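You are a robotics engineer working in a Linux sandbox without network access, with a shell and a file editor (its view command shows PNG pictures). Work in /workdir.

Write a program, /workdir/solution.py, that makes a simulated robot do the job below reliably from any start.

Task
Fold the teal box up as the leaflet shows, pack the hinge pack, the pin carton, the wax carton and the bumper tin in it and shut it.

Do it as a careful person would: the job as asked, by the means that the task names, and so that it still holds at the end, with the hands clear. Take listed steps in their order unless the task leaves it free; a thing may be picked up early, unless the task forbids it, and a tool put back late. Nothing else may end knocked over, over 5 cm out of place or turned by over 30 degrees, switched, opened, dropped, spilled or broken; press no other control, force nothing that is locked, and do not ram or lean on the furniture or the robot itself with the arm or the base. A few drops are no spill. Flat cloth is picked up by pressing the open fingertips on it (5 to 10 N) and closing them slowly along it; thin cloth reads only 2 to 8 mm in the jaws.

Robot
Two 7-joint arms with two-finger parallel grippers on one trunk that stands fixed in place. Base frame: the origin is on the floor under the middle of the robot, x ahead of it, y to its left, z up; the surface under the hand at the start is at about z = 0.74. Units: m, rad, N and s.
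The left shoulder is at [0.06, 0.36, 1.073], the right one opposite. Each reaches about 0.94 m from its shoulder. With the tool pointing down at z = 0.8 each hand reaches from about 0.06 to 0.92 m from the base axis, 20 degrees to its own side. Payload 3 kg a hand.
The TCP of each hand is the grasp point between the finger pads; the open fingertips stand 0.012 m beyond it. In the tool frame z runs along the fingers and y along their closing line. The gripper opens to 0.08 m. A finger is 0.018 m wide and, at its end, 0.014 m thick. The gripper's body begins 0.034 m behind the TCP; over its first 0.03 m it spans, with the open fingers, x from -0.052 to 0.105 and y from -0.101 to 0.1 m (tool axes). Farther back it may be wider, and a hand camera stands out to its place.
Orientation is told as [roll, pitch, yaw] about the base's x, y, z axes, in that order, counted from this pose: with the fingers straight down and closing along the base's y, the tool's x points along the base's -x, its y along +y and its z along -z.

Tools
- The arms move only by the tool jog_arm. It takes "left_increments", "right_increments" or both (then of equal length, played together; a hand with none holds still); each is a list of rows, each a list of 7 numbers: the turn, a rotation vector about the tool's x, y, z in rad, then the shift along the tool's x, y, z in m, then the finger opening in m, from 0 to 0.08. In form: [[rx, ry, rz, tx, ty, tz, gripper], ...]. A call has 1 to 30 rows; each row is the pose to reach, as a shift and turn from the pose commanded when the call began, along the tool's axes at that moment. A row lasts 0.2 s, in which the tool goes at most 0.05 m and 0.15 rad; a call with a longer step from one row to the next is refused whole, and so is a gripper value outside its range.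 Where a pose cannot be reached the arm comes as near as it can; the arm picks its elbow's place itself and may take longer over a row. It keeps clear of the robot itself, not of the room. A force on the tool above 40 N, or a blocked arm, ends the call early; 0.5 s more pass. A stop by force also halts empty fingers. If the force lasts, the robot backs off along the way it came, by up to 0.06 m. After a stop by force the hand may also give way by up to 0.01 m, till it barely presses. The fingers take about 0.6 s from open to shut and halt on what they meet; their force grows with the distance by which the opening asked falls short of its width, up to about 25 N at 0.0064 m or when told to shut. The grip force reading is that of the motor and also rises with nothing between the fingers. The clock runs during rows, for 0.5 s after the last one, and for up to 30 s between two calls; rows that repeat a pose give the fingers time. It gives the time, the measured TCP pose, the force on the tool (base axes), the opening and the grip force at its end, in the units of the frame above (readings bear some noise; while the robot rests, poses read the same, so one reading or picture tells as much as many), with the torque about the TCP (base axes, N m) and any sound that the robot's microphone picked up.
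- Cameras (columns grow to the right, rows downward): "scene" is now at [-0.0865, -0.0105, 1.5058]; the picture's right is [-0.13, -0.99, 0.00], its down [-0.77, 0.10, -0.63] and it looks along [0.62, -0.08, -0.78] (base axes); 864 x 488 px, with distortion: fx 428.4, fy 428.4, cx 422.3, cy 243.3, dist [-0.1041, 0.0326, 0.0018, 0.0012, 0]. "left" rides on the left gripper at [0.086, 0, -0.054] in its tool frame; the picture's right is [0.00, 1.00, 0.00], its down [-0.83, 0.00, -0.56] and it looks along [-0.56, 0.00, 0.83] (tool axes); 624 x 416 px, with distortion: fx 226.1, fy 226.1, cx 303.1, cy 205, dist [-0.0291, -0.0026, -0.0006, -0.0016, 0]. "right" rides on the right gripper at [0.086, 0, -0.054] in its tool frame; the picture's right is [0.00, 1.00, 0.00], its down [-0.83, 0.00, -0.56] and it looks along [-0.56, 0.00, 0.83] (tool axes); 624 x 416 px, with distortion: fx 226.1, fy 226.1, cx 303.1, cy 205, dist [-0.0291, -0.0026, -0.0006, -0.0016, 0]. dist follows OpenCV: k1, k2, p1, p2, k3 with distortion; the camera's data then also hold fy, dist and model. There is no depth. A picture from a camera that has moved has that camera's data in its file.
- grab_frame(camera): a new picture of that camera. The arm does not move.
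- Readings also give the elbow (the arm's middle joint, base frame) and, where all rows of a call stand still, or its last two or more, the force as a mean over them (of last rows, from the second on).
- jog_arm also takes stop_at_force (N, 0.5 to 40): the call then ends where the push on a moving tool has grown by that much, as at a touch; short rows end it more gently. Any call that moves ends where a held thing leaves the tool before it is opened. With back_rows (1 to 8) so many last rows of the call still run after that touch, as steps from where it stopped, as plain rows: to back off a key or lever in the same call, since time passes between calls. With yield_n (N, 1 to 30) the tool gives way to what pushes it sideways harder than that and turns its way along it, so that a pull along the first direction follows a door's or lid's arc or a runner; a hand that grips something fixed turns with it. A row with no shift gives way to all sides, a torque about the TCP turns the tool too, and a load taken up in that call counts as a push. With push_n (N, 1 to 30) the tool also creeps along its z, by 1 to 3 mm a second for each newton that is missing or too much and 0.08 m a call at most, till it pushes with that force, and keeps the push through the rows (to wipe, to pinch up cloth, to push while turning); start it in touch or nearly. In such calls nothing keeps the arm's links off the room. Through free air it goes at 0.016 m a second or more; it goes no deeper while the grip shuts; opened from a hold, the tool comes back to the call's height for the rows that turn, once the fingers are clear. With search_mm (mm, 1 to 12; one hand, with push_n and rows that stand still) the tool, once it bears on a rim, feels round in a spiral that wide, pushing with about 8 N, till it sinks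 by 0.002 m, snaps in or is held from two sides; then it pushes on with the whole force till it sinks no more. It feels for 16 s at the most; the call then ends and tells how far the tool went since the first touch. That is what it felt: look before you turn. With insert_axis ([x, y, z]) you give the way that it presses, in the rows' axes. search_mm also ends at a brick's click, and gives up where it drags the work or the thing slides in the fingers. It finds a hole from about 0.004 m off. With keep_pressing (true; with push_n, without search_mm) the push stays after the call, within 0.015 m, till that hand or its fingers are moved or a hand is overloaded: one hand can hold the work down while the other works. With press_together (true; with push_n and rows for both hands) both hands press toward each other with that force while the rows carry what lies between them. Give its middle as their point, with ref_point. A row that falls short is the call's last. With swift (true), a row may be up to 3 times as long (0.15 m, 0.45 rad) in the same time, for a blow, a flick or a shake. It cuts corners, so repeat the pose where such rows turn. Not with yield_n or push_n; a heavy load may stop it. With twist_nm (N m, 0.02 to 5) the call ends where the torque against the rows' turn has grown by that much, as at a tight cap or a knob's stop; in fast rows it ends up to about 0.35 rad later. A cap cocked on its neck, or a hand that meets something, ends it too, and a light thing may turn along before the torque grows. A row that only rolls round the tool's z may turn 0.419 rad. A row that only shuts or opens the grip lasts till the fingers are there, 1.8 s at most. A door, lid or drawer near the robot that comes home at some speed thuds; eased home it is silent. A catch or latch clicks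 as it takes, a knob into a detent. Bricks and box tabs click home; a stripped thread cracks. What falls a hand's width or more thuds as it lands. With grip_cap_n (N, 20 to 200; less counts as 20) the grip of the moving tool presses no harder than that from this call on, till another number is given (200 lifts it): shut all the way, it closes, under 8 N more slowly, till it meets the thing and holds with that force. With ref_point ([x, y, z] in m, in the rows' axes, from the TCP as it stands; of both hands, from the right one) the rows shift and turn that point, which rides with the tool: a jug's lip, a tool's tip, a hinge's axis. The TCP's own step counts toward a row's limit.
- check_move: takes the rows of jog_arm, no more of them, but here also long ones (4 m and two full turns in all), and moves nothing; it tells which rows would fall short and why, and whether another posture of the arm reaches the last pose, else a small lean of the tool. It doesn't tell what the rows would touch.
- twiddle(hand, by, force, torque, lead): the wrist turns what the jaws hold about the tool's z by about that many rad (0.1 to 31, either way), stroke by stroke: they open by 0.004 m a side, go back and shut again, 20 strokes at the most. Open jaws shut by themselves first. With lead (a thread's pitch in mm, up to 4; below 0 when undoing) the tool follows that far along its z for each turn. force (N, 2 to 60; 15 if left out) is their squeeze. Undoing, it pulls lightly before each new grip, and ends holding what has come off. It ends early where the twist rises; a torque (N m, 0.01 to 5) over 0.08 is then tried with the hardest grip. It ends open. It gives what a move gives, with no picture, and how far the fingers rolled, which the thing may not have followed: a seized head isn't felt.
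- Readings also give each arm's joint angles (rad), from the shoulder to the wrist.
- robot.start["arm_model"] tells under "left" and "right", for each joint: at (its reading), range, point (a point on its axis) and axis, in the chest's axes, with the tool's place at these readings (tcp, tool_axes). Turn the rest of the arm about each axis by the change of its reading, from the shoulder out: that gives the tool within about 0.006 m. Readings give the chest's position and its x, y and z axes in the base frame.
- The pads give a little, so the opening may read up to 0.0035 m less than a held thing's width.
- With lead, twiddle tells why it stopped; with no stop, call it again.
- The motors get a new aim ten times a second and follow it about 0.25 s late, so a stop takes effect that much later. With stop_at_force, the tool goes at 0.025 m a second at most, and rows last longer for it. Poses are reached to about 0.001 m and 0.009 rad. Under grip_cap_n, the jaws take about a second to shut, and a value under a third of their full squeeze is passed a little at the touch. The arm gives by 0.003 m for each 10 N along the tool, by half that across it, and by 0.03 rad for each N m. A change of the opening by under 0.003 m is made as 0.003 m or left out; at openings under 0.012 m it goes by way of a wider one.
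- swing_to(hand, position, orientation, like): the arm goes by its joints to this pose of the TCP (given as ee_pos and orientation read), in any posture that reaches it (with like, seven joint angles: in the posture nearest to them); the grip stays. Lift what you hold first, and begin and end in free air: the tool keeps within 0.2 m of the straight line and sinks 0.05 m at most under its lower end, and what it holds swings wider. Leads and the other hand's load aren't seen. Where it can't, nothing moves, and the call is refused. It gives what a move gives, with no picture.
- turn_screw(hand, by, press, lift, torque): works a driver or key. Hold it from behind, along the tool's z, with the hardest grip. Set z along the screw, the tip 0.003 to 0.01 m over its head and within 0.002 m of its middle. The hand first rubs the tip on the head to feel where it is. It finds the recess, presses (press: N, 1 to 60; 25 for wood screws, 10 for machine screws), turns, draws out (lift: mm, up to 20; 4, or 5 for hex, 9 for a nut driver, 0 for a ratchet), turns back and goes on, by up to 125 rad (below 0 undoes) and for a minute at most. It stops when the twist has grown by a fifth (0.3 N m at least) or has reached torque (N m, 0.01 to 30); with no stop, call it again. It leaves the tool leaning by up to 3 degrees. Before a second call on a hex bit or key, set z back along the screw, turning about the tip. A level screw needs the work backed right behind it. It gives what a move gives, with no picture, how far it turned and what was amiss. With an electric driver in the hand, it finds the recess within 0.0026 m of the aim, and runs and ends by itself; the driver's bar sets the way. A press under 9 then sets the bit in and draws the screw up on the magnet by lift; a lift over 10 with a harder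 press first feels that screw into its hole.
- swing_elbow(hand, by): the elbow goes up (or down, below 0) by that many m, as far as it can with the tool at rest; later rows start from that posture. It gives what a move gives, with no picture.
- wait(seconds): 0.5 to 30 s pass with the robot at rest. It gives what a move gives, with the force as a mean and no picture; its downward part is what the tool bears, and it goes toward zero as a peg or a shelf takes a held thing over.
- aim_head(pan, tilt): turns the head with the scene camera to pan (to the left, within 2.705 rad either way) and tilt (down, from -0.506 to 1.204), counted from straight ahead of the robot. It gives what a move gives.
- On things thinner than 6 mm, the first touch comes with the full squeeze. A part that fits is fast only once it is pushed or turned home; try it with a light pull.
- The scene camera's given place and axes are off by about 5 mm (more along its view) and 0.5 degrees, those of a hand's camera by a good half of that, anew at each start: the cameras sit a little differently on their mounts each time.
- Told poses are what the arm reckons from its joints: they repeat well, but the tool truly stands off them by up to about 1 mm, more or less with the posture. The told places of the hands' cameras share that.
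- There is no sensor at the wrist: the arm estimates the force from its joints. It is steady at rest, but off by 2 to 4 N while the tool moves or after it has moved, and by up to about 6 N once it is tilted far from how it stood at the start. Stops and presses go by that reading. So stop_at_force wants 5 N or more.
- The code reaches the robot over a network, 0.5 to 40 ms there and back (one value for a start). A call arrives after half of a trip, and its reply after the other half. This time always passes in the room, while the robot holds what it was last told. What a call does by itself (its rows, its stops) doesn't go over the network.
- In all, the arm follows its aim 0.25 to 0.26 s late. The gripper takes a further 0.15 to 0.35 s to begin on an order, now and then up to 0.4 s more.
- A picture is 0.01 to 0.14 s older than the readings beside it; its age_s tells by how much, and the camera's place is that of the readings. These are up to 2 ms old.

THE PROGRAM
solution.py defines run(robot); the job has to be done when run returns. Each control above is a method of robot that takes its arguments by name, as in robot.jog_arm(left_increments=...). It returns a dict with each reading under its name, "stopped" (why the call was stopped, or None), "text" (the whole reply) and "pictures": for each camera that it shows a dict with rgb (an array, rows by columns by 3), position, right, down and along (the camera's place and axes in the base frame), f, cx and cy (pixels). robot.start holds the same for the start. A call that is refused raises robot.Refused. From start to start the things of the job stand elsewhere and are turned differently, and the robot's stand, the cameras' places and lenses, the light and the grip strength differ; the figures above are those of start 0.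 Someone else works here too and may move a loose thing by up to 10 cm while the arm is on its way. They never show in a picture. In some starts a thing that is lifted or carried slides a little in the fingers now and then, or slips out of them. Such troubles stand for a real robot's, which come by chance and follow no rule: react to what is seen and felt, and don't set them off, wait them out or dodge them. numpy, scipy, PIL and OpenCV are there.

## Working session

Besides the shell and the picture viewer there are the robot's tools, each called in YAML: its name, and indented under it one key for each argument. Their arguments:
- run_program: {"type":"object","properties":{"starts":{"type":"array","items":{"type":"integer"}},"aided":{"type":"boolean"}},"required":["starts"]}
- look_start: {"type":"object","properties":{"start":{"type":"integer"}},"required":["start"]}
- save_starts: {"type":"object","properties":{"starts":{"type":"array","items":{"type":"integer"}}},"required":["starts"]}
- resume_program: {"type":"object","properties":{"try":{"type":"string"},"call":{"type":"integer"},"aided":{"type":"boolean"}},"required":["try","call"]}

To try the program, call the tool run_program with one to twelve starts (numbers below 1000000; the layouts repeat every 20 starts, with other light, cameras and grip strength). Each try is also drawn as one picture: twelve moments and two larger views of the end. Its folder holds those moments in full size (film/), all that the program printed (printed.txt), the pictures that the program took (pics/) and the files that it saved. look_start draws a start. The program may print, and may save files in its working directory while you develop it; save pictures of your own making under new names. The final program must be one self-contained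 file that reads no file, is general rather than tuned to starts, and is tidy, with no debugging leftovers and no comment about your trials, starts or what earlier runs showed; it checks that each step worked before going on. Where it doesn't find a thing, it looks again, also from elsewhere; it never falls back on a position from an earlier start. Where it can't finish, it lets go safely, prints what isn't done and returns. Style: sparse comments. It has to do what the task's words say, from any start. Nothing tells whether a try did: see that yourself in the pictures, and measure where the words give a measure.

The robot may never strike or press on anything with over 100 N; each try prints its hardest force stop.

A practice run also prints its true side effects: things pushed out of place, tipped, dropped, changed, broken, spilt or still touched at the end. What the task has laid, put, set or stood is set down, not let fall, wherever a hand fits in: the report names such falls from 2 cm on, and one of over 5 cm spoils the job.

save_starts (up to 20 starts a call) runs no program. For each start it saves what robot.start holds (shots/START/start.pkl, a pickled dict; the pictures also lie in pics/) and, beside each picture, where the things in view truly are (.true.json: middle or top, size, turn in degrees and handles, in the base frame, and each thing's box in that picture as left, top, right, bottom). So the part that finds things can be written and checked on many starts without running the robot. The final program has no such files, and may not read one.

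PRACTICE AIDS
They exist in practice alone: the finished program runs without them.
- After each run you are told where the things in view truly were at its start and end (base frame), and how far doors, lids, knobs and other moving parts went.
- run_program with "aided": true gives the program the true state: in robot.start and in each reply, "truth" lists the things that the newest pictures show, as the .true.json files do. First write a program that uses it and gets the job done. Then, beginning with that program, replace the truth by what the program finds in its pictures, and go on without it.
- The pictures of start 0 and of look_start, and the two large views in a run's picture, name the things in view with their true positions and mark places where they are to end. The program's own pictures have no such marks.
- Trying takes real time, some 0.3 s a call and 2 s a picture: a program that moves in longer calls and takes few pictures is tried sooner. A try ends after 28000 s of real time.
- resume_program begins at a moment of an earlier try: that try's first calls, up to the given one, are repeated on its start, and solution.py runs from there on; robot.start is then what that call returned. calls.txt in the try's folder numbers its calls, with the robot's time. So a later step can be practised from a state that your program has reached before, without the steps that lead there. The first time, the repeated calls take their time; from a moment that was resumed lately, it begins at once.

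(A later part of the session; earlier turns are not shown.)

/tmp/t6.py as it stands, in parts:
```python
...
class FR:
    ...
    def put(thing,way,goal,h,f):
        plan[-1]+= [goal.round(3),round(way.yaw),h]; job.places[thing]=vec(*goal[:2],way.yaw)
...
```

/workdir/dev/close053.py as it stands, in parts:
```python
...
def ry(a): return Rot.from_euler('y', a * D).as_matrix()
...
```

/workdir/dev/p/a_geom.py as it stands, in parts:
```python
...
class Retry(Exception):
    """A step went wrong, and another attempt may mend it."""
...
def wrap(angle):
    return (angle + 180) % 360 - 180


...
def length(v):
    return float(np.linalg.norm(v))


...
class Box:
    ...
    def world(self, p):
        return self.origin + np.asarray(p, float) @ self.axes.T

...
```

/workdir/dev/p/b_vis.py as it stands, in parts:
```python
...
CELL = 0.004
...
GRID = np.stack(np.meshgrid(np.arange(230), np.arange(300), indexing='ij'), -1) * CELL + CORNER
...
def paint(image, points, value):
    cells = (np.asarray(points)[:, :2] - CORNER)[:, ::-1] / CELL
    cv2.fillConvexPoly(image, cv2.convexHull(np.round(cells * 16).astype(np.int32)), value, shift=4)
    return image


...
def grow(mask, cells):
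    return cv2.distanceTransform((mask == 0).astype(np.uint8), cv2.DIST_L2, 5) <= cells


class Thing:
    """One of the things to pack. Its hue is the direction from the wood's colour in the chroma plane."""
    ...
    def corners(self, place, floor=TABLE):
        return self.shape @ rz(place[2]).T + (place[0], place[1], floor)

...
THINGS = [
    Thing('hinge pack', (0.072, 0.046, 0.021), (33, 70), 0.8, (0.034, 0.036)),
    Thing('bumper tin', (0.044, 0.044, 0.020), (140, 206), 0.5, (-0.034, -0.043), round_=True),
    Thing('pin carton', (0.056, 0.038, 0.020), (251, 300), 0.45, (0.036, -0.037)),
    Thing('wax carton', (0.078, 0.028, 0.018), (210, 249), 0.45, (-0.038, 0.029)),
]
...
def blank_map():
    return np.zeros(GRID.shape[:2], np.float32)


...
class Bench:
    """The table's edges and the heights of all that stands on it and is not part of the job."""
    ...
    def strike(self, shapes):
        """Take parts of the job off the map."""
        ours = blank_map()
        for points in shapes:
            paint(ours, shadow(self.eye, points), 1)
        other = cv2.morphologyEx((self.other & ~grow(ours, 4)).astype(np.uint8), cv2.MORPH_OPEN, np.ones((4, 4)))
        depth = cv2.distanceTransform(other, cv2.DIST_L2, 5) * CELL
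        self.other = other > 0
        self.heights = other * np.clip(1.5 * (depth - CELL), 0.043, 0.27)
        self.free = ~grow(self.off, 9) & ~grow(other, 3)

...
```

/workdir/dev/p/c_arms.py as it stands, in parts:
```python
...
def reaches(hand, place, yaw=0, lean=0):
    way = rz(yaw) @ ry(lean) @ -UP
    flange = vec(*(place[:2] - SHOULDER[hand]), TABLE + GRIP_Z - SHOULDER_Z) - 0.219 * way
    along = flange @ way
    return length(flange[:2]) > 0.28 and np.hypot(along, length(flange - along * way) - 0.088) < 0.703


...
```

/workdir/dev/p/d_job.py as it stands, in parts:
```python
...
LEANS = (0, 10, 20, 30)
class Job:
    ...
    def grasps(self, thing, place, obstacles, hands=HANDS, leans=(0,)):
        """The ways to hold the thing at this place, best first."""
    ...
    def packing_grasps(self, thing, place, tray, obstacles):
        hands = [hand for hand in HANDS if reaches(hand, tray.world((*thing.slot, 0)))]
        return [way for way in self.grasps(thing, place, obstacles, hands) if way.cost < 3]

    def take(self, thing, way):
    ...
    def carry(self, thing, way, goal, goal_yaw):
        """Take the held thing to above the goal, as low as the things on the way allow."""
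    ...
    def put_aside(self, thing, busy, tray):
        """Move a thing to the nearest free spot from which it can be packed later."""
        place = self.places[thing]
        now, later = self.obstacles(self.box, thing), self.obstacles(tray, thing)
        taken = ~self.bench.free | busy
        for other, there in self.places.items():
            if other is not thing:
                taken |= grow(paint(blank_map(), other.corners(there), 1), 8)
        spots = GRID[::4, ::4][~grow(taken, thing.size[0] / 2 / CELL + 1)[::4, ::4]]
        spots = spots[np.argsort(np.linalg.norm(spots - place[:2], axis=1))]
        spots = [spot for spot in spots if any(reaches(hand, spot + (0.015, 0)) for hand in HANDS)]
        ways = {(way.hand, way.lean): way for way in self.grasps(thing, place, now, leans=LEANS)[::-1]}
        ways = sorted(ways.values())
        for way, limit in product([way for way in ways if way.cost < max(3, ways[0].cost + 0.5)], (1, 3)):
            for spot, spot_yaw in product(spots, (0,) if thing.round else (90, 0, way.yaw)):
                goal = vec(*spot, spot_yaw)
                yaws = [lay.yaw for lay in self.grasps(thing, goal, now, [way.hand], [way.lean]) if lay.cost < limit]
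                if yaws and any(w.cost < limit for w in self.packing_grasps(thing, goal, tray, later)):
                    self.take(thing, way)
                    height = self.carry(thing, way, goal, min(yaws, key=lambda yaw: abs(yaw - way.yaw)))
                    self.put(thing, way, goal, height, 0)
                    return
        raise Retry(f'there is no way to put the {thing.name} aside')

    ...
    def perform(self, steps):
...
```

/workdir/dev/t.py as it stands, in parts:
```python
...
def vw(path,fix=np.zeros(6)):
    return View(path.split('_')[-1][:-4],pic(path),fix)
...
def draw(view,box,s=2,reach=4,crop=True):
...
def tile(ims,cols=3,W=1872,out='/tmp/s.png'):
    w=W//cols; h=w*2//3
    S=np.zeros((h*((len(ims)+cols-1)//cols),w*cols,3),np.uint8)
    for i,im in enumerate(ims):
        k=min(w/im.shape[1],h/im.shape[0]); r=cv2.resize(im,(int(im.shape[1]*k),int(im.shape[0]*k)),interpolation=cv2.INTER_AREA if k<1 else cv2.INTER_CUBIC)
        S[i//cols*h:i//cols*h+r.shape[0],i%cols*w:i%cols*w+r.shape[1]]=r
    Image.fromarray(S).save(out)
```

```bash
cd /workdir; python - <<'EOF'
p='dev/p/d_job.py'; s=open(p).read()
a=s.index("        taken = ~self.bench.free | busy"); b=s.index("        raise Retry(f'there is no way to put")
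s=s[:a]+'''        others = blank_map()
        for other, there in self.places.items():
            if other is not thing:
                paint(others, other.corners(there), 1)
        ways = {(way.hand, way.lean): way for way in self.grasps(thing, place, now, leans=LEANS)[::-1]}
        ways = sorted(ways.values())
        ways = [way for way in ways if way.cost < max(3, ways[0].cost + 0.5)]
        for (gap, limit), way in product(((8, 1), (3, 1), (1, 3)), ways):
            taken = grow(~self.bench.free | busy | grow(others, gap), thing.size[0] / 2 / CELL + 1)
            spots = [spot for spot in GRID[::3, ::3][~taken[::3, ::3]]
                     if any(reaches(hand, spot + (0.015, 0)) for hand in HANDS)]
            for spot, spot_yaw in product(sorted(spots, key=lambda p: length(p - place[:2])),
                                          (0,) if thing.round else (90, 0, way.yaw)):
                goal = vec(*spot, spot_yaw)
                yaws = [lay.yaw for lay in self.grasps(thing, goal, now, [way.hand], [way.lean]) if lay.cost < limit]
                if yaws and any(w.cost < limit for w in self.packing_grasps(thing, goal, tray, later)):
                    self.take(thing, way)
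                    height = self.carry(thing, way, goal, min(yaws, key=lambda yaw: abs(yaw - way.yaw)))
                    self.put(thing, way, goal, height, 0)
                    return
'''+s[b:]
open(p,'w').write(s)
p='dev/p/b_vis.py'; s=open(p).read()
s=s.replace("~grow(self.off, 9)","~grow(self.off, 6)")
open(p,'w').write(s)
EOF
python /tmp/t6.py | grep -A5 -E "^(2|4) near|FAIL"
cat > dev/dbg.py <<'EOF'


# ================================================================ debug only
import builtins, pickle, zlib, base64, time, traceback
np.set_printoptions(precision=4, suppress=True, linewidth=220)
_log = open('log.txt', 'w')
def log(*a): builtins.print(*a, file=_log, flush=True)
def print(*a):
    builtins.print(*a); log('!!', *a)
SIDE = {-1: 'left', 1: 'right'}
TN = {'front': 'front wall', 'top': 'wall top', 'inner': 'inner wall', 'back': 'back wall', 'lid': 'lid', 'flap': 'lid flap'}
for _s in (-1, 1):
    TN['side', _s] = SIDE[_s] + ' side'; TN['wing', _s] = SIDE[_s] + ' lid wing'
    TN['ear', _s, -1] = SIDE[_s] + ' front ear'; TN['ear', _s, 1] = SIDE[_s] + ' back ear'
def short(n): return n if isinstance(n, str) else n[0][0] + ''.join('+' if k > 0 else '-' for k in n[1:])

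class Spy:
    def __init__(s, robot):
        s.r, s.start, s.Refused, s.n, s.T, s.clock = robot, robot.start, robot.Refused, CALL0, {}, robot.start['clock']
    def __getattr__(s, name):
        def call(**k):
            s.n += 1
            try:
                r = getattr(s.r, name)(**k)
            except s.Refused as e:
                log(f'#{s.n} REFUSED', name, str(e)[:300], {a: b for a, b in k.items() if 'incre' not in a}); raise
            s.clock = r.get('clock', s.clock)
            if name == 'grab_frame' and r.get('truth') is not None:
                s.T.update({t['name']: t for t in r['truth']}); s.fresh = {t['name'] for t in r['truth']}
            extra = [l for l in r['text'].split('\n') if l and not l.startswith(('stopped', 'stops so far', 'clock', 'left_', 'right_', 'chest', 'head', 'left joints', 'right joints'))]
            if name in ('jog_arm', 'swing_to'):
                hs = [h for h in HANDS if h + '_increments' in k or k.get('hand') == h]
                o = f'#{s.n} t={s.clock:.0f} {name[:3]}'
                for h in hs:
                    o += f" {h[0].upper()} p={np.round(r[h + '_ee_pos'], 3)} F={np.round(r[h + '_force'])} g={r[h + '_grip_width']:.4f} q={np.round(r[h + '_joint angles'], 1)}"
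                if name == 'swing_to':
                    d = abs(np.array(k['like']) - r[k['hand'] + '_joint angles']).max()
                    if d > 0.6: o += f" LIKE {np.round(k['like'], 1)}"
                log(o, 'STOP ' + r['stopped'][:110] if r['stopped'] else '', [e[:170] for e in extra] or '')
            return r
        return call

def tell(job, tag, box=None):
    box = box or job.box
    T = job.robot.T
    o = f'== {tag} #{job.robot.n} est {np.round(box.origin, 4)} yaw {box.yaw:.1f} found {getattr(box, "found", 0):.2f}'
    if 'teal box' in T:
        t = T['teal box']
        o += f" err {np.round((box.world(HALF * UP) - t['centre']) * 1000)} dyaw {wrap(box.yaw - t['yaw']):.1f} tilt {t['tilt']}"
    for n in HINGES:
        t = T.get('teal box ' + TN[n], {}).get('now')
        if abs(box.fold[n]) > 3 or t and abs(t) > 3:
            o += f' {short(n)}={box.fold[n]:.0f}' + (f'/{t:.0f}' if t is not None else '')
    log(o)

def spy_on(name, before=None, after=None):
    old = getattr(Job, name)
    def new(self, *a, **k):
        if before: before(self, *a, **k)
        r = old(self, *a, **k)
        if after: after(self, r, *a, **k)
        return r
    setattr(Job, name, new)

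_fit = fit_box
LAST = []
def fit_box(*a, **k):
    b = _fit(*a, **k); LAST[:] = [b]; return b
_find = Thing.find
def find(self, view, wanted, floor=TABLE):
    p, sc = _find(self, view, wanted, floor)
    t = JOB[0].robot.T.get(self.name)
    if p is not None or view.camera == 'scene':
        log(f'   see {self.name} {view.camera} {p} {sc:.2f}', f"true {t['centre']} {t['yaw']} {t['tilt']}" if t else '')
    return p, sc
Thing.find = find
JOB = []
def dump(job, step):
    names = lambda ts: [t.name for t in ts]
    st = dict(box=job.box and (job.box.origin, job.box.axes, job.box.fold), fixes=job.fixes, held=job.held, calibrated=job.calibrated,
              places={t.name: p for t, p in job.places.items()}, packed=names(job.packed), sighted=names(job.sighted),
              bench=job.bench and {k: (v.origin if isinstance(v, Box) else v) for k, v in vars(job.bench).items()},
              arms={k: v for k, v in vars(job.arms).items() if k not in ('robot', 'reply')}, step=step, call=job.robot.n)
    open(f'state_{job.robot.n:04d}_{step}.txt', 'w').write(base64.b64encode(zlib.compress(pickle.dumps(st))).decode())
    log(f'######## {step} at call {job.robot.n} t={job.robot.clock:.0f} cpu {time.process_time():.0f}')
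STEPS = ['survey', 'fold_sides', 'fold_ears', 'roll_front', 'fold_lid', 'pack', 'shut']
for _n in STEPS:
    spy_on(_n, before=lambda j, n=_n: dump(j, n))
spy_on('locate', after=lambda j, r, *a, **k: tell(j, 'locate'))
spy_on('survey', after=lambda j, r: (tell(j, 'survey'), log('bench', j.bench.near, j.bench.right, j.bench.left)))
spy_on('calibrate', after=lambda j, r: (tell(j, 'calibrate'), log({c: np.round(f * 1000, 1) for c, f in j.fixes.items()})))
spy_on('check_hold', before=lambda j, b, *a: log('   nominal', b.origin, 'held', j.held[0]), after=lambda j, r, *a: (tell(j, 'hold', LAST[0]), log('   held', j.held[0])))
for _n in ('fold_aloft', 'crease_side', 'fold_ear', 'crease_wing', 'press', 'slide_blank', 'let_go'):
    spy_on(_n, before=lambda j, *a, n=_n, **k: log('--', n, a[:3]))
spy_on('take', before=lambda j, t, w: log('-- take', t.name, w))
spy_on('put', before=lambda j, t, w, *a: log('-- put', t.name, w, a))

def run(robot):
    job = Job(Spy(robot)); JOB[:] = [job]
    steps = job.steps()
    if STATE:
        st = pickle.loads(zlib.decompress(base64.b64decode(STATE)))
        by = {t.name: t for t in THINGS}
        job.box = st['box'] and Box(*st['box']); job.fixes, job.held, job.calibrated = st['fixes'], st['held'], st['calibrated']
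        job.places = {by[n]: p for n, p in st['places'].items()}
        job.packed, job.sighted = {by[n] for n in st['packed']}, {by[n] for n in st['sighted']}
        job.bench = Bench.__new__(Bench); vars(job.bench).update({k: (Box(v, np.eye(3)) if k.endswith('_place') else v) for k, v in st['bench'].items()})
        vars(job.arms).update(st['arms'])
        steps = steps[STEPS.index(st['step']):]
    if UNTIL:
        steps = [s for s in steps if job.steps().index(s) <= STEPS.index(UNTIL)]
    if TRIES:
        steps = [(a, b, min(c, TRIES)) for a, b, c in steps]
    try:
        job.perform(steps)
    except Exception:
        print(traceback.format_exc())
    log('end t', job.robot.clock, 'cpu', time.process_time())
EOF
cat > dev/mk.py <<'EOF'
"""mk.py [final] [from=RUN:STEP[:k]] [until=STEP] [tries=N]"""
import sys,glob
a=dict(x.split('=') if '=' in x else (x,1) for x in sys.argv[1:])
s=''.join(open(f).read() for f in sorted(glob.glob('/workdir/dev/p/*.py')))
if 'final' not in a:
    state,call='',0
    if 'from' in a:
        run,step,*k=a['from'].split(':')
        f=sorted(glob.glob(f'/workdir/runs/{run}*/state_*_{step}.txt'))[int(k[0]) if k else 0]
        state=open(f).read(); call=int(f.split('state_')[1][:4]); print('resume',f.split('/')[3],'call',call)
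    s+=f"\nSTATE={state!r}\nCALL0={call}\nUNTIL={a.get('until','')!r}\nTRIES={int(a.get('tries',0))}\n"+open('/workdir/dev/dbg.py').read()
compile(s,'s','exec')
open('/workdir/solution.py','w').write(s)
EOF
python dev/mk.py tries=1
```

```text
2 near 0.260 right -0.340 left 0.252 box [ 0.514 -0.149] -34 fold [ 0.455 -0.21 ] tray [ 0.455 -0.21 ] 4 t 0.7
     hinge pack right c0.0 46 0 0.068 [ 0.756 -0.004 46.   ] [ 0.796 -0.16  90.   ] 90 0.045
     wax carton right c0.1 165 0 0.05 [  0.64    0.136 165.   ] [ 0.712 -0.244 90.   ] 90 0.045
     pin carton right c0.1 172 0 0.06 [  0.701  -0.116 172.   ] [ 0.796 -0.268 90.   ] 90 0.045
     pack: t 0.1 pin r c0.0 y90 l0 h0.075; hin r c0.0 y90 l0 h0.075; wax r c0.0 y90 l0 h0.075; bum l c0.2 y-45 l0 h0.220
3 near 0.362 right -0.339 left 0.264 box [ 0.516 -0.104] 38 fold [ 0.477 -0.209] tray [ 0.477 -0.209] 4 t 0.6
--
4 near 0.208 right -0.437 left 0.160 box [ 0.503 -0.315] -13 fold [ 0.455 -0.307] tray [ 0.455 -0.25 ] 4 t 0.7
     hinge pack right c0.1 158 0 0.068 [  0.613  -0.136 158.   ] [ 0.736 -0.244 90.   ] 90 0.045
     wax carton right c0.1 170 0 0.05 [  0.705   0.006 170.   ] [ 0.724  0.008 90.   ] 90 0.045
     pin carton right c1.8 124 30 0.06 [  0.706  -0.138 124.   ] [ 0.82  -0.304 90.   ] -90 0.045
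     pack: t 0.1 wax r c0.0 y90 l0 h0.075; bum r c0.0 y90 l0 h0.075; hin r c0.0 y90 l0 h0.075; pin r c0.0 y90 l0 h0.075
5 near 0.212 right -0.388 left 0.220 box [ 0.39  -0.186] -8 fold [ 0.455 -0.258] tray [ 0.455 -0.21 ] 4 t 0.7
```

run_program:
  starts: [19]
  aided: true

```text
start 19: the program ran to its end; ended at 454 s after 214 calls; force stops 0; side effects: none; picture: runs/055_start19/film.png
truly, at the start (base frame, m): teal box middle [0.463, -0.129, 0.741], turned 2.0 degrees; hinge pack middle [0.762, -0.076, 0.75], turned -93.0 degrees; teal box inside top [0.463, -0.127, 0.743], turned 2.0 degrees; pin carton middle [0.67, 0.16, 0.75], turned -141.0 degrees; wax carton middle [0.761, 0.145, 0.749], turned -106.0 degrees; bumper tin middle [0.653, -0.069, 0.75], turned -151.0 degrees; leaflet middle [0.504, 0.347, 0.873], turned 2.0 degrees; teal box right lid wing middle [0.565, 0.096, 0.741], turned to 0.0 degrees (shut 90.0, open 0.0); teal box right front ear middle [0.588, -0.236, 0.741], turned to -0.0 degrees (shut 90.0, open 0.0); teal box lid flap middle [0.451, 0.19, 0.741], turned to 0.0 degrees (shut 90.0, open 0.0); teal box lid middle [0.455, 0.089, 0.741], turned to 0.0 degrees (shut 90.0, open 0.0); teal box inner wall middle [0.47, -0.295, 0.741], turned to -0.0 degrees (shut 90.0, open 0.0); teal box wall top middle [0.469, -0.268, 0.741], turned to -0.0 degrees (shut 90.0, open 0.0); teal box right back ear middle [0.58, -0.013, 0.741], turned to 0.0 degrees (shut 90.0, open 0.0); teal box front wall middle [0.467, -0.24, 0.741], turned to -0.0 degrees (shut 90.0, open 0.0); teal box right side middle [0.584, -0.124, 0.741], turned to 0.0 degrees (shut 90.0, open 0.0)
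truly, at the end (base frame, m): teal box middle [0.394, -0.215, 0.742], turned -3.0 degrees; hinge pack middle [0.762, -0.076, 0.75], turned -93.0 degrees; teal box inside top [0.394, -0.213, 0.743], turned -3.0 degrees; pin carton middle [0.67, 0.16, 0.75], turned -141.0 degrees; wax carton middle [0.761, 0.145, 0.749], turned -106.0 degrees; bumper tin middle [0.653, -0.069, 0.75], turned -151.0 degrees; teal box wall top middle [0.389, -0.299, 0.791], turned to 84.4 degrees (shut 90.0, open 0.0); teal box inner wall middle [0.39, -0.295, 0.767], turned to 94.7 degrees (shut 90.0, open 0.0); teal box front wall middle [0.389, -0.302, 0.766], turned to 89.4 degrees (shut 90.0, open 0.0); teal box right side middle [0.49, -0.22, 0.766], turned to 88.9 degrees (shut 90.0, open 0.0); teal box left side middle [0.297, -0.21, 0.766], turned to 88.9 degrees (shut 90.0, open 0.0); teal box right back ear middle [0.467, -0.134, 0.766], turned to 87.5 degrees (shut 90.0, open 0.0); teal box left back ear middle [0.329, -0.127, 0.766], turned to 87.7 degrees (shut 90.0, open 0.0); leaflet middle [0.504, 0.347, 0.873], turned 2.0 degrees; teal box back wall middle [0.399, -0.104, 0.742], turned to 0.0 degrees (shut 90.0, open 0.0); teal box lid middle [0.405, 0.002, 0.742], turned to -0.1 degrees (shut 90.0, open 0.0)
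truly, parts that move: teal box right lid wing turns from 90 (shut) to 0 (open) degrees: 0 at the start, 0 to 96.8 on the way, 46.8 at the end; teal box right front ear turns from 90 (shut) to 0 (open) degrees: -0 at the start, -2.1 to 134.9 on the way, 89.6 at the end; teal box lid flap turns from 90 (shut) to 0 (open) degrees: 0 at the start, 0 to 0 on the way, 0 at the end; teal box lid turns from 90 (shut) to 0 (open) degrees: 0 at the start, -2.2 to 3.4 on the way, -0.1 at the end; teal box inner wall turns from 90 (shut) to 0 (open) degrees: -0 at the start, -11.9 to 107.9 on the way, 94.7 at the end; teal box wall top turns from 90 (shut) to 0 (open) degrees: -0 at the start, -11.5 to 98.2 on the way, 84.4 at the end; teal box right back ear turns from 90 (shut) to 0 (open) degrees: 0 at the start, -2.1 to 148.6 on the way, 87.5 at the end; teal box front wall turns from 90 (shut) to 0 (open) degrees: -0 at the start, -9.1 to 91 on the way, 89.4 at the end
Trouble in the step "fold the wings, the flap and the back wall": a hand fell short of its pose
Not done: fold the wings, the flap and the back wall; pack the things; shut the lid
```

```bash
cd /workdir; grep -vE "^#[0-9]+ t=" runs/055*/log.txt | cut -c1-260; grep -E "STOP|LIKE|\['" runs/055*/log.txt | cut -c1-330 | head -30; tail -22 runs/055*/log.txt | cut -c1-250
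```

```text
######## survey at call 0 t=0 cpu 0
   see hinge pack left [ 0.763  -0.0776 88.    ] 0.93 true [0.762, -0.076, 0.75] -93.0 0
   see bumper tin left [ 0.6533 -0.0702  0.    ] 0.97 true [0.653, -0.069, 0.75] -151.0 0
   see pin carton left [ 0.6714  0.1587 38.    ] 1.05 true [0.67, 0.16, 0.75] -141.0 0
   see wax carton left [ 0.7611  0.1437 73.    ] 0.93 true [0.761, 0.145, 0.749] -106.0 0
   see hinge pack right [ 0.7622 -0.0762 85.    ] 0.90 true [0.762, -0.076, 0.75] -93.0 0
   see bumper tin right [ 0.6535 -0.0695  0.    ] 1.16 true [0.653, -0.069, 0.75] -151.0 0
   see pin carton right [ 0.6708  0.1576 42.    ] 1.02 true [0.67, 0.16, 0.75] -141.0 0
   see wax carton right [ 0.7597  0.1422 72.    ] 0.84 true [0.761, 0.145, 0.749] -106.0 0
   see hinge pack scene [ 0.764  -0.0763 87.    ] 0.86 true [0.762, -0.076, 0.75] -93.0 0
   see bumper tin scene [ 0.6546 -0.0696  0.    ] 1.14 true [0.653, -0.069, 0.75] -151.0 0
   see pin carton scene [ 0.6699  0.1592 35.    ] 0.98 true [0.67, 0.16, 0.75] -141.0 0
   see wax carton scene [ 0.7604  0.1438 72.    ] 0.89 true [0.761, 0.145, 0.749] -106.0 0
== survey #6 est [ 0.4632 -0.1289  0.74  ] yaw 2.1 found 0.99 err [0. 0. 1.] dyaw 0.1 tilt 0
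bench 0.26123909614888907 -0.3388275248942264 0.2560000000000001
######## fold_sides at call 6 t=7 cpu 1
-- slide_blank ()
== locate #7 est [ 0.4632 -0.1288  0.74  ] yaw 2.1 found 1.00 err [0. 0. 1.] dyaw 0.1 tilt 0
   see hinge pack scene [ 0.7639 -0.0764 87.    ] 0.86 true [0.762, -0.076, 0.75] -93.0 0
   see bumper tin scene [ 0.6544 -0.0697  0.    ] 1.14 true [0.653, -0.069, 0.75] -151.0 0
   see pin carton scene [ 0.6701  0.1588 35.    ] 0.99 true [0.67, 0.16, 0.75] -141.0 0
   see wax carton scene [ 0.7606  0.1436 73.    ] 0.89 true [0.761, 0.145, 0.749] -106.0 0
== locate #17 est [ 0.4613 -0.1922  0.74  ] yaw 1.2 found 0.99 err [ 0. -0. -0.] dyaw 0.2 tilt 0
   see hinge pack scene [ 0.7638 -0.0764 87.    ] 0.86 true [0.762, -0.076, 0.75] -93.0 0
   see bumper tin scene [ 0.6543 -0.0694  0.    ] 1.15 true [0.653, -0.069, 0.75] -151.0 0
   see pin carton scene [ 0.6698  0.1592 33.    ] 0.99 true [0.67, 0.16, 0.75] -141.0 0
   see wax carton scene [ 0.7604  0.1436 73.    ] 0.89 true [0.761, 0.145, 0.749] -106.0 0
== locate #27 est [ 0.46   -0.2046  0.74  ] yaw 0.9 found 0.99 err [-0.  0. -0.] dyaw -0.1 tilt 0
   see hinge pack scene [ 0.7641 -0.0766 85.    ] 0.86 true [0.762, -0.076, 0.75] -93.0 0
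   see bumper tin scene [ 0.6542 -0.0694  0.    ] 1.15 true [0.653, -0.069, 0.75] -151.0 0
   see pin carton scene [ 0.6698  0.1589 37.    ] 0.99 true [0.67, 0.16, 0.75] -141.0 0
   see wax carton scene [ 0.7603  0.1438 74.    ] 0.89 true [0.761, 0.145, 0.749] -106.0 0
== calibrate #43 est [ 0.4605 -0.2048  0.74  ] yaw 0.9 found 0.96 err [ 1.  0. -0.] dyaw -0.1 tilt 0
{'scene': array([-0.1,  1.7,  4.5,  1.2, -4.1, -8.1]), 'left': array([-1. ,  0. ,  4.6, -1.8, -3.6,  0.2]), 'right': array([ 0.5, -0.2, -2.8, -0.5,  1.3,  1.4])}
== locate #48 est [ 0.4605 -0.2048  0.74  ] yaw 0.8 found 0.99 err [ 1.  0. -0.] dyaw -0.2 tilt 0
-- fold_aloft (('side', -1), 0.04, array([-0.05,  0.08,  0.25]))
   nominal [ 0.4592 -0.1688  0.9101] held [ 0.     -0.15    0.0015]
== hold #57 est [ 0.4497 -0.1821  0.9104] yaw 0.3 found 0.42 err [ -0. -11.   6.] dyaw 0.3 tilt 56 front=-10/-6 top=-2/-8 inner=-6/-8
   held [ 0.0053 -0.1361  0.0015]
-- fold_aloft (('side', 1), 0.04, array([0.02, 0.08, 0.25]))
   nominal [ 0.4212 -0.1688  0.9099] held [ 0.0053 -0.1361  0.0015]
== hold #67 est [ 0.4244 -0.1563  0.91  ] yaw 1.4 found 0.62 err [-8.  1.  5.] dyaw -0.6 tilt 56 front=-7/-6 top=-2/-8 inner=-8/-8 back=-8/-2 lid=-3/0 s-=67/70
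   held [ 0.0014 -0.1484  0.0015]
== locate #84 est [ 0.456  -0.2079  0.74  ] yaw 0.2 found 0.88 err [-0.  0. -1.] dyaw 0.2 tilt 0 s-=68/69 s+=70/70
######## fold_ears at call 84 t=144 cpu 2
-- press (0.19,)
-- crease_side (-1, 143)
-- crease_side (1, 143)
-- fold_ear (-1, -1, 135)
-- fold_ear (1, -1, 135)
-- press (0.318,)
-- fold_ear (-1, 1, 150)
-- fold_ear (1, 1, 150)
== locate #141 est [ 0.4591 -0.2086  0.74  ] yaw 0.4 found 0.85 err [ 1.  0. -0.] dyaw -0.6 tilt 0 s-=80/81 e--=81/80 e-+=88/88 s+=81/81 e+-=81/80 e++=88/88
######## roll_front at call 141 t=321 cpu 3
== locate #182 est [ 0.4589 -0.2078  0.74  ] yaw 0.3 found 0.77 err [ 1.  0. -0.] dyaw -0.7 tilt 0 front=87/89 top=84/83 inner=96/96 s-=89/89 e--=89/90 e-+=88/88 s+=89/89 e+-=89/90 e++=88/88
######## fold_lid at call 182 t=396 cpu 3
-- fold_aloft (('wing', -1), 0.23, array([-0.05,  0.23,  0.25]))
   nominal [ 0.4747 -0.2088  0.9296] held [ 0.03  -0.083  0.006]
== hold #193 est [ 0.4816 -0.2097  0.9353] yaw -0.5 found 0.52 err [ 2. -1. -2.] dyaw -0.5 tilt 40 front=90/90 top=84/84 inner=95/97 s-=89/89 e--=89/90 e-+=88/88 s+=89/89 e+-=90/90 e++=88/88
   held [ 0.029  -0.0819  0.006 ]
-- fold_aloft (('wing', 1), 0.23, array([0.02, 0.23, 0.25]))
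   nominal [ 0.4233 -0.2088  0.9136] held [ 0.029  -0.0819  0.006 ]
== hold #203 est [ 0.4159 -0.2083  0.9179] yaw 1.0 found 0.65 err [-0. -1.  1.] dyaw -0.0 tilt 55 front=89/90 top=84/84 inner=96/97 back=-3/-3 s-=89/89 e--=89/90 e-+=88/88 w-=67/0 s+=89/89 e+-=89/90 e++=88/88
   held [ 0.029  -0.0827  0.006 ]
!! Trouble in the step "fold the wings, the flap and the back wall": a hand fell short of its pose
-- let_go ()
!! Not done: fold the wings, the flap and the back wall; pack the things; shut the lid
end t 454.1 cpu 3.64286608
#170 t=379 jog R p=[ 0.49  -0.291  0.758] F=[-3. -2. 12.] g=0.0122 q=[ 0.5  0.4 -0.2  2.5  0.5  0.2 -0.2]  ['heard: click, click']
#206 t=443 jog L p=[0.459 0.02  1.02 ] F=[-1. -3.  1.] g=0.0023 q=[ 0.5 -0.1  0.3  2.5 -0.6  0.5 -0.3] R p=[ 0.408 -0.292  0.992] F=[ 1.  3. -2.] g=0.0094 q=[ 0.8 -0.2 -0.5  2.5  2.7 -0.6 -2.4]  ['right hand out of reach, approached as far as the arm can: row 10 (row 10: joint 6 at its end (1 is at the shoulder); short by 0.003 
#210 t=449 jog R p=[ 0.404 -0.292  1.   ] F=[ 1.  0. -0.] g=0.0233 q=[ 0.5 -0.2 -0.2  2.5  2.9 -0.6 -2.6]  ['right hand out of reach, approached as far as the arm can: row 1 (row 1: joint 5, 6 at its end (1 is at the shoulder); short by 0.009 m and 0.0 rad)']
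#214 t=454 jog R p=[ 0.404 -0.292  1.002] F=[ 1. -1. -0.] g=0.0233 q=[ 0.5 -0.2 -0.2  2.5  2.9 -0.6 -2.6]  ['right hand out of reach, approached as far as the arm can: row 2 (row 2: joint 5, 6 at its end (1 is at the shoulder); short by 0.038 m and 0.0 rad)']
#199 t=430 jog L p=[0.371 0.021 1.086] F=[-1.  0. -1.] g=0.0595 q=[ 0.5 -0.4  0.4  2.5 -0.1  0.8 -0.6]  
-- fold_aloft (('wing', 1), 0.23, array([0.02, 0.23, 0.25]))
#200 t=434 jog R p=[ 0.418 -0.291  0.953] F=[-1. -0. -0.] g=0.0094 q=[-0.7 -1.   1.5  2.9  2.7  0.3 -1.6]  
#201 t=436 jog L p=[0.533 0.021 1.073] F=[ 2.  3. -1.] g=0.0796 q=[ 0.4  0.5  0.2  1.4  0.2  1.8 -1. ]  
   nominal [ 0.4233 -0.2088  0.9136] held [ 0.029  -0.0819  0.006 ]
== hold #203 est [ 0.4159 -0.2083  0.9179] yaw 1.0 found 0.65 err [-0. -1.  1.] dyaw -0.0 tilt 55 front=89/90 top=84/84 inner=96/97 back=-3/-3 s-=89/89 e--=89/90 e-+=88/88 w-=67/0 s+=89/89 e+-=89/90 e++=88/88
   held [ 0.029  -0.0827  0.006 ]
#204 t=438 jog L p=[0.495 0.021 1.018] F=[ 4.  2. -0.] g=0.0796 q=[ 0.4  0.4  0.2  1.7  0.3  1.6 -1.1] R p=[ 0.418 -0.291  0.953] F=[-1. -0. -0.] g=0.0094 q=[-0.7 -0.9  1.4  2.9  2.7  0.3 -1.6]  
#205 t=440 jog L p=[0.494 0.021 1.018] F=[ 1.  0. -0.] g=0.0023 q=[ 0.4  0.4  0.2  1.7  0.3  1.6 -1.1]  
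#206 t=443 jog L p=[0.459 0.02  1.02 ] F=[-1. -3.  1.] g=0.0023 q=[ 0.5 -0.1  0.3  2.5 -0.6  0.5 -0.3] R p=[ 0.408 -0.292  0.992] F=[ 1.  3. -2.] g=0.0094 q=[ 0.8 -0.2 -0.5  2.5  2.7 -0.6 -2.4]  ['right hand out of reach, approached as far as the arm
!! Trouble in the step "fold the wings, the flap and the back wall": a hand fell short of its pose
-- let_go ()
#207 t=445 jog L p=[0.46  0.022 1.021] F=[1. 2. 2.] g=0.0166 q=[ 0.5 -0.1  0.3  2.5 -0.6  0.5 -0.3]  
#208 t=446 jog L p=[0.427 0.022 1.082] F=[-2. -1. -2.] g=0.0163 q=[ 0.5 -0.3  0.3  2.5 -0.4  0.7 -0.5]  
#209 t=448 jog R p=[ 0.407 -0.291  0.993] F=[ 1. -0. -0.] g=0.0233 q=[ 0.8 -0.2 -0.5  2.5  2.7 -0.6 -2.4]  
#210 t=449 jog R p=[ 0.404 -0.292  1.   ] F=[ 1.  0. -0.] g=0.0233 q=[ 0.5 -0.2 -0.2  2.5  2.9 -0.6 -2.6]  ['right hand out of reach, approached as far as the arm can: row 1 (row 1: joint 5, 6 at its end (1 is at the shoulder); short by 0.009 m and 0
#211 t=450 jog L p=[0.427 0.021 1.12 ] F=[-2. -0. -1.] g=0.0163 q=[ 0.6 -0.3  0.3  2.4 -0.4  0.8 -0.5]  
#212 t=451 swi L p=[0.42 0.3  1.12] F=[0. 0. 0.] g=0.0163 q=[ 0.2 -0.6 -0.   2.5 -0.   1.2  0.2]  
#213 t=453 jog L p=[0.42 0.3  1.12] F=[0. 0. 0.] g=0.0800 q=[ 0.2 -0.6 -0.   2.5 -0.   1.2  0.2]  
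#214 t=454 jog R p=[ 0.404 -0.292  1.002] F=[ 1. -1. -0.] g=0.0233 q=[ 0.5 -0.2 -0.2  2.5  2.9 -0.6 -2.6]  ['right hand out of reach, approached as far as the arm can: row 2 (row 2: joint 5, 6 at its end (1 is at the shoulder); short by 0.038 m and 0
!! Not done: fold the wings, the flap and the back wall; pack the things; shut the lid
end t 454.1 cpu 3.64286608
```

```bash
cd /workdir; grep -E "^#(18[3-9]|19[0-9]|5[0-9]|6[0-9]|7[0-9]) " runs/055*/log.txt | cut -c1-200; ls runs/055*/pics | tr '\n' ' '; grep -l "wing" runs/0[345]*/solution.py | tail -20 | tr '\n' ' '
```

```text
#50 t=70 jog R p=[ 0.463 -0.366  0.742] F=[ 1. -1. -2.] g=0.0029 q=[-0.5  0.9 -0.   2.   1.1  1.7 -1.4]  
#51 t=72 jog R p=[ 0.463 -0.366  0.939] F=[ 3.  0. -3.] g=0.0029 q=[-0.6  0.5  0.   2.3  1.1  1.9 -1.2]  
#52 t=74 swi L p=[ 0.455 -0.009  1.07 ] F=[ 1.  2. -2.] g=0.0800 q=[ 0.7 -0.   0.   2.1  0.   1.1 -0.8]  
#53 t=76 jog L p=[ 0.455 -0.009  1.112] F=[ 0.  0. -2.] g=0.0800 q=[ 0.7 -0.1  0.   2.   0.   1.2 -0.8]  
#54 t=78 jog R p=[ 0.465 -0.331  0.914] F=[ 3. -1. -2.] g=0.0029 q=[-0.5  0.4  0.   2.4  1.3  1.8 -0.3]  
#55 t=80 jog L p=[ 0.355 -0.129  1.078] F=[-1.  0. -0.] g=0.0800 q=[ 0.9 -0.   0.3  2.2 -0.6  0.9 -0. ]  
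#58 t=81 jog L p=[ 0.39  -0.129  1.018] F=[-2. -1. -0.] g=0.0800 q=[ 0.8  0.1  0.2  2.2 -0.7  0.7  0. ] R p=[ 0.468 -0.316  0.91 ] F=[ 2. -2. -2.] g=0.0029 q=[-0.5  0.4  0.   2.4  1.3  1.7 -0.3]  
#59 t=83 jog L p=[ 0.39  -0.129  1.018] F=[ 1. -0.  1.] g=0.0029 q=[ 0.8  0.1  0.2  2.2 -0.7  0.7  0. ]  
#60 t=86 jog L p=[ 0.427 -0.13   1.016] F=[4. 3. 2.] g=0.0029 q=[ 0.5  0.6  0.3  1.5  0.4  1.6 -0.8] R p=[ 0.505 -0.317  0.978] F=[-1. -2. -5.] g=0.0029 q=[-0.5  0.4  0.1  2.3  1.3  1.9 -1. ]  
#62 t=99 jog L p=[ 0.4   -0.13   1.021] F=[-0.  0. -0.] g=0.0601 q=[ 0.8  0.2  0.2  2.  -0.2  0.9 -0.4]  
#63 t=100 jog L p=[ 0.389 -0.129  1.09 ] F=[-0.  0. -1.] g=0.0601 q=[ 0.8  0.1  0.3  2.  -0.2  1.  -0.5]  
#64 t=103 jog R p=[ 0.418 -0.317  0.918] F=[ 1. -0. -1.] g=0.0029 q=[-0.6  0.5  0.1  2.4  1.   1.8 -2.3]  
#65 t=105 jog L p=[ 0.526 -0.129  1.08 ] F=[2. 1. 0.] g=0.0800 q=[ 0.6  0.8  0.2  0.9  0.2  1.9 -0.8]  
#68 t=106 jog L p=[ 0.491 -0.129  1.017] F=[3. 2. 1.] g=0.0800 q=[ 0.6  0.6  0.2  1.3  0.2  1.6 -0.8] R p=[ 0.416 -0.329  0.915] F=[ 2. -0. -1.] g=0.0029 q=[-0.6  0.5  0.1  2.4  1.   1.8 -2.3]  
#69 t=109 jog L p=[ 0.491 -0.129  1.018] F=[ 0.  2. -0.] g=0.0030 q=[ 0.6  0.6  0.3  1.3  0.2  1.6 -0.8]  
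#70 t=112 jog L p=[ 0.455 -0.128  1.015] F=[1. 1. 4.] g=0.0029 q=[ 0.9  0.2  0.1  2.1 -1.   0.7  0.2] R p=[ 0.38  -0.329  0.979] F=[ 1. -1. -5.] g=0.0029 q=[-0.6  0.2  0.   2.6  1.1  1.9 -1.5]  
#72 t=124 jog L p=[ 0.48  -0.129  1.022] F=[ 0.  2. -0.] g=0.0599 q=[ 0.7  0.4  0.2  1.6  0.1  1.2 -0.8]  
#73 t=125 jog L p=[ 0.492 -0.129  1.091] F=[ 1.  1. -1.] g=0.0599 q=[ 0.7  0.4  0.2  1.5  0.1  1.4 -0.8]  
#74 t=127 jog L p=[0.456 0.091 1.111] F=[ 0. -1. -1.] g=0.0599 q=[ 0.5 -0.2  0.1  2.2  0.   1.1 -1. ]  
#75 t=131 jog R p=[ 0.456 -0.37   0.742] F=[ 2. -0. -1.] g=0.0029 q=[-0.5  0.9 -0.   2.1  1.1  1.7 -1.5]  
#76 t=133 jog R p=[ 0.457 -0.37   0.742] F=[ 2. -0. -1.] g=0.0504 q=[-0.5  0.9 -0.   2.1  1.1  1.7 -1.5]  
#77 t=137 jog R p=[ 0.456 -0.365  1.03 ] F=[ 1. -1. -2.] g=0.0504 q=[-0.3 -0.3  0.   2.6  0.6  1.1 -0.5]  
#78 t=139 swi L p=[0.42 0.3  1.12] F=[ 1.  0. -1.] g=0.0599 q=[ 0.2 -0.6  0.   2.5  0.   1.2  0.2]  
#79 t=140 jog L p=[0.42  0.299 1.12 ] F=[ 1. -0. -1.] g=0.0800 q=[ 0.2 -0.6  0.   2.5  0.   1.2  0.2]  
#183 t=401 jog R p=[ 0.489 -0.291  0.818] F=[0. 0. 1.] g=0.0296 q=[ 0.2  0.2 -0.   2.6  0.   0.3  0.1]  
#184 t=402 jog R p=[ 0.49  -0.29   0.768] F=[ 0. -0.  1.] g=0.0296 q=[ 0.2  0.4 -0.   2.6  0.   0.2  0.1]  
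#185 t=403 jog R p=[ 0.49  -0.29   0.758] F=[-2. -1.  8.] g=0.0296 q=[ 0.2  0.4 -0.   2.6  0.   0.2  0.1]  
#186 t=405 jog R p=[ 0.49  -0.29   0.758] F=[-2. -2.  8.] g=0.0094 q=[ 0.2  0.4 -0.   2.6  0.   0.2  0.1]  
#187 t=407 swi L p=[0.454 0.09  1.07 ] F=[ 0.  2. -0.] g=0.0798 q=[ 0.5 -0.2  0.1  2.3  0.   1.  -1. ]  
#188 t=408 jog L p=[0.455 0.091 1.112] F=[ 0.  1. -1.] g=0.0798 q=[ 0.5 -0.2  0.1  2.2  0.   1.2 -1. ]  
#189 t=411 jog R p=[ 0.489 -0.291  0.958] F=[-0. -1. -1.] g=0.0094 q=[ 0.2 -0.2 -0.   2.6 -0.   0.7  0.2]  
#190 t=413 jog R p=[ 0.516 -0.292  0.932] F=[ 1. -0. -0.] g=0.0094 q=[ 0.1  0.3 -0.   2.   0.1  1.5  0.1]  
#191 t=415 jog L p=[0.327 0.022 1.056] F=[-2. -0.  0.] g=0.0798 q=[ 0.3 -0.6  0.7  2.8 -0.7  0.5  0.1]  
#194 t=417 jog L p=[0.379 0.021 1.011] F=[-3. -1.  1.] g=0.0798 q=[-0.  -0.5  0.9  2.7 -1.   0.4  0.3] R p=[ 0.514 -0.291  0.932] F=[ 1.  0. -3.] g=0.0094 q=[ 0.1  0.3 -0.   2.   0.1  1.5  0.1]  
#195 t=419 jog L p=[0.38  0.021 1.012] F=[-3. -2.  1.] g=0.0029 q=[-0.  -0.5  0.9  2.7 -1.   0.3  0.3]  
#196 t=422 jog L p=[0.42  0.021 1.02 ] F=[-1.  6. -1.] g=0.0029 q=[ 0.4  0.1  0.2  2.   0.3  1.4 -1. ] R p=[ 0.527 -0.292  1.016] F=[ 2. -5. -2.] g=0.0094 q=[ 0.2 -0.2 -0.   2.4 -0.   0.9  0.2]  
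#198 t=429 jog L p=[0.393 0.021 1.022] F=[-1.  0. -1.] g=0.0595 q=[ 0.4 -0.3  0.4  2.5 -0.2  0.6 -0.6]  
#199 t=430 jog L p=[0.371 0.021 1.086] F=[-1.  0. -1.] g=0.0595 q=[ 0.5 -0.4  0.4  2.5 -0.1  0.8 -0.6]  
000_left.json 000_left.png 000_right.json 000_right.png 000_scene.json 000_scene.png 007_scene.json 007_scene.png 008_scene.json 008_scene.png 009_scene.json 009_scene.png 020_scene.json 020_scene.png 021_scene.json 021_scene.png 032_scene.json 032_scene.png 033_scene.json 033_scene.png 034_scene.json 034_scene.png 037_left.json 037_left.png 040_left.json 040_left.png 046_right.json 046_right.png 048_right.json 048_right.png 056_scene.json 056_scene.png 057_right.json 057_right.png 067_scene.json 067_scene.png 068_left.json 068_left.png 080_scene.json 080_scene.png 081_left.json 081_left.png 102_scene.json 102_scene.png 103_right.json 103_right.png 171_scene.json 171_scene.png 172_right.json 172_right.png 216_scene.json 216_scene.png 217_right.json 217_right.png 227_scene.json 227_scene.png 228_left.json 228_left.png 237_scene.json 237_scene.png 238_left.json 238_left.png runs/039_start19/solution.py runs/040_start19/solution.py runs/041_start19/solution.py runs/042_start19/solution.py runs/043_start19/solution.py runs/044_start19/solution.py runs/045_start19/solution.py runs/046_start19/solution.py runs/047_start19/solution.py runs/048_start19/solution.py runs/049_start19/solution.py runs/050_start19/solution.py runs/051_start19/solution.py runs/052_start19/solution.py runs/053_start19/solution.py runs/055_start19/solution.py 
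```

```bash
cd /workdir; sed -n '1,12p;55,58p' runs/055*/calls.txt; wc -l runs/055*/calls.txt; cat > /tmp/t8.py <<'EOF'
exec(open('/workdir/dev/t.py').read())
r=glob.glob('/workdir/runs/055*')[0]+'/pics/'
fx={'scene': np.array([-0.1,  1.7,  4.5,  1.2, -4.1, -8.1])/1000, 'left': np.array([-1. ,  0. ,  4.6, -1.8, -3.6,  0.2])/1000}
ims=[]
for a,b,o,t,fold in (('067','068',(0.4592,-0.1688,0.9101),55,{}),('080','081',(0.4212,-0.1688,0.9099),-55,{('side',-1):67})):
    V=[vw(r+a+'_scene.png',fx['scene']),vw(r+b+'_left.png',fx['left'])]
    g=Box(o,ry(t),fold)
    s=fit_box(V,g,{'front': 8, 'top': 4, 'inner': 8, 'back': 4, 'lid': 4},aloft=True)
    print(s.origin,s.found)
    ims+=[draw(v,s,3) for v in V]
tile(ims,2)
EOF
python /tmp/t8.py
```

```text
1 1.4 s jog_arm
2 3.1 s swing_to
3 4.2 s jog_arm
4 6.1 s swing_to
5 7.2 s aim_head
6 7.3 s grab_frame
7 7.9 s grab_frame
8 8.0 s grab_frame
9 10.3 s swing_to
10 11.4 s jog_arm
11 13.0 s jog_arm
12 14.3 s jog_arm
55 79.7 s jog_arm
56 79.8 s grab_frame
57 79.8 s grab_frame
58 81.3 s jog_arm
214 runs/055_start19/calls.txt
[ 0.4497 -0.1825  0.9102] 0.41160949868073876
[ 0.4247 -0.1564  0.9097] 0.6140684410646388
```

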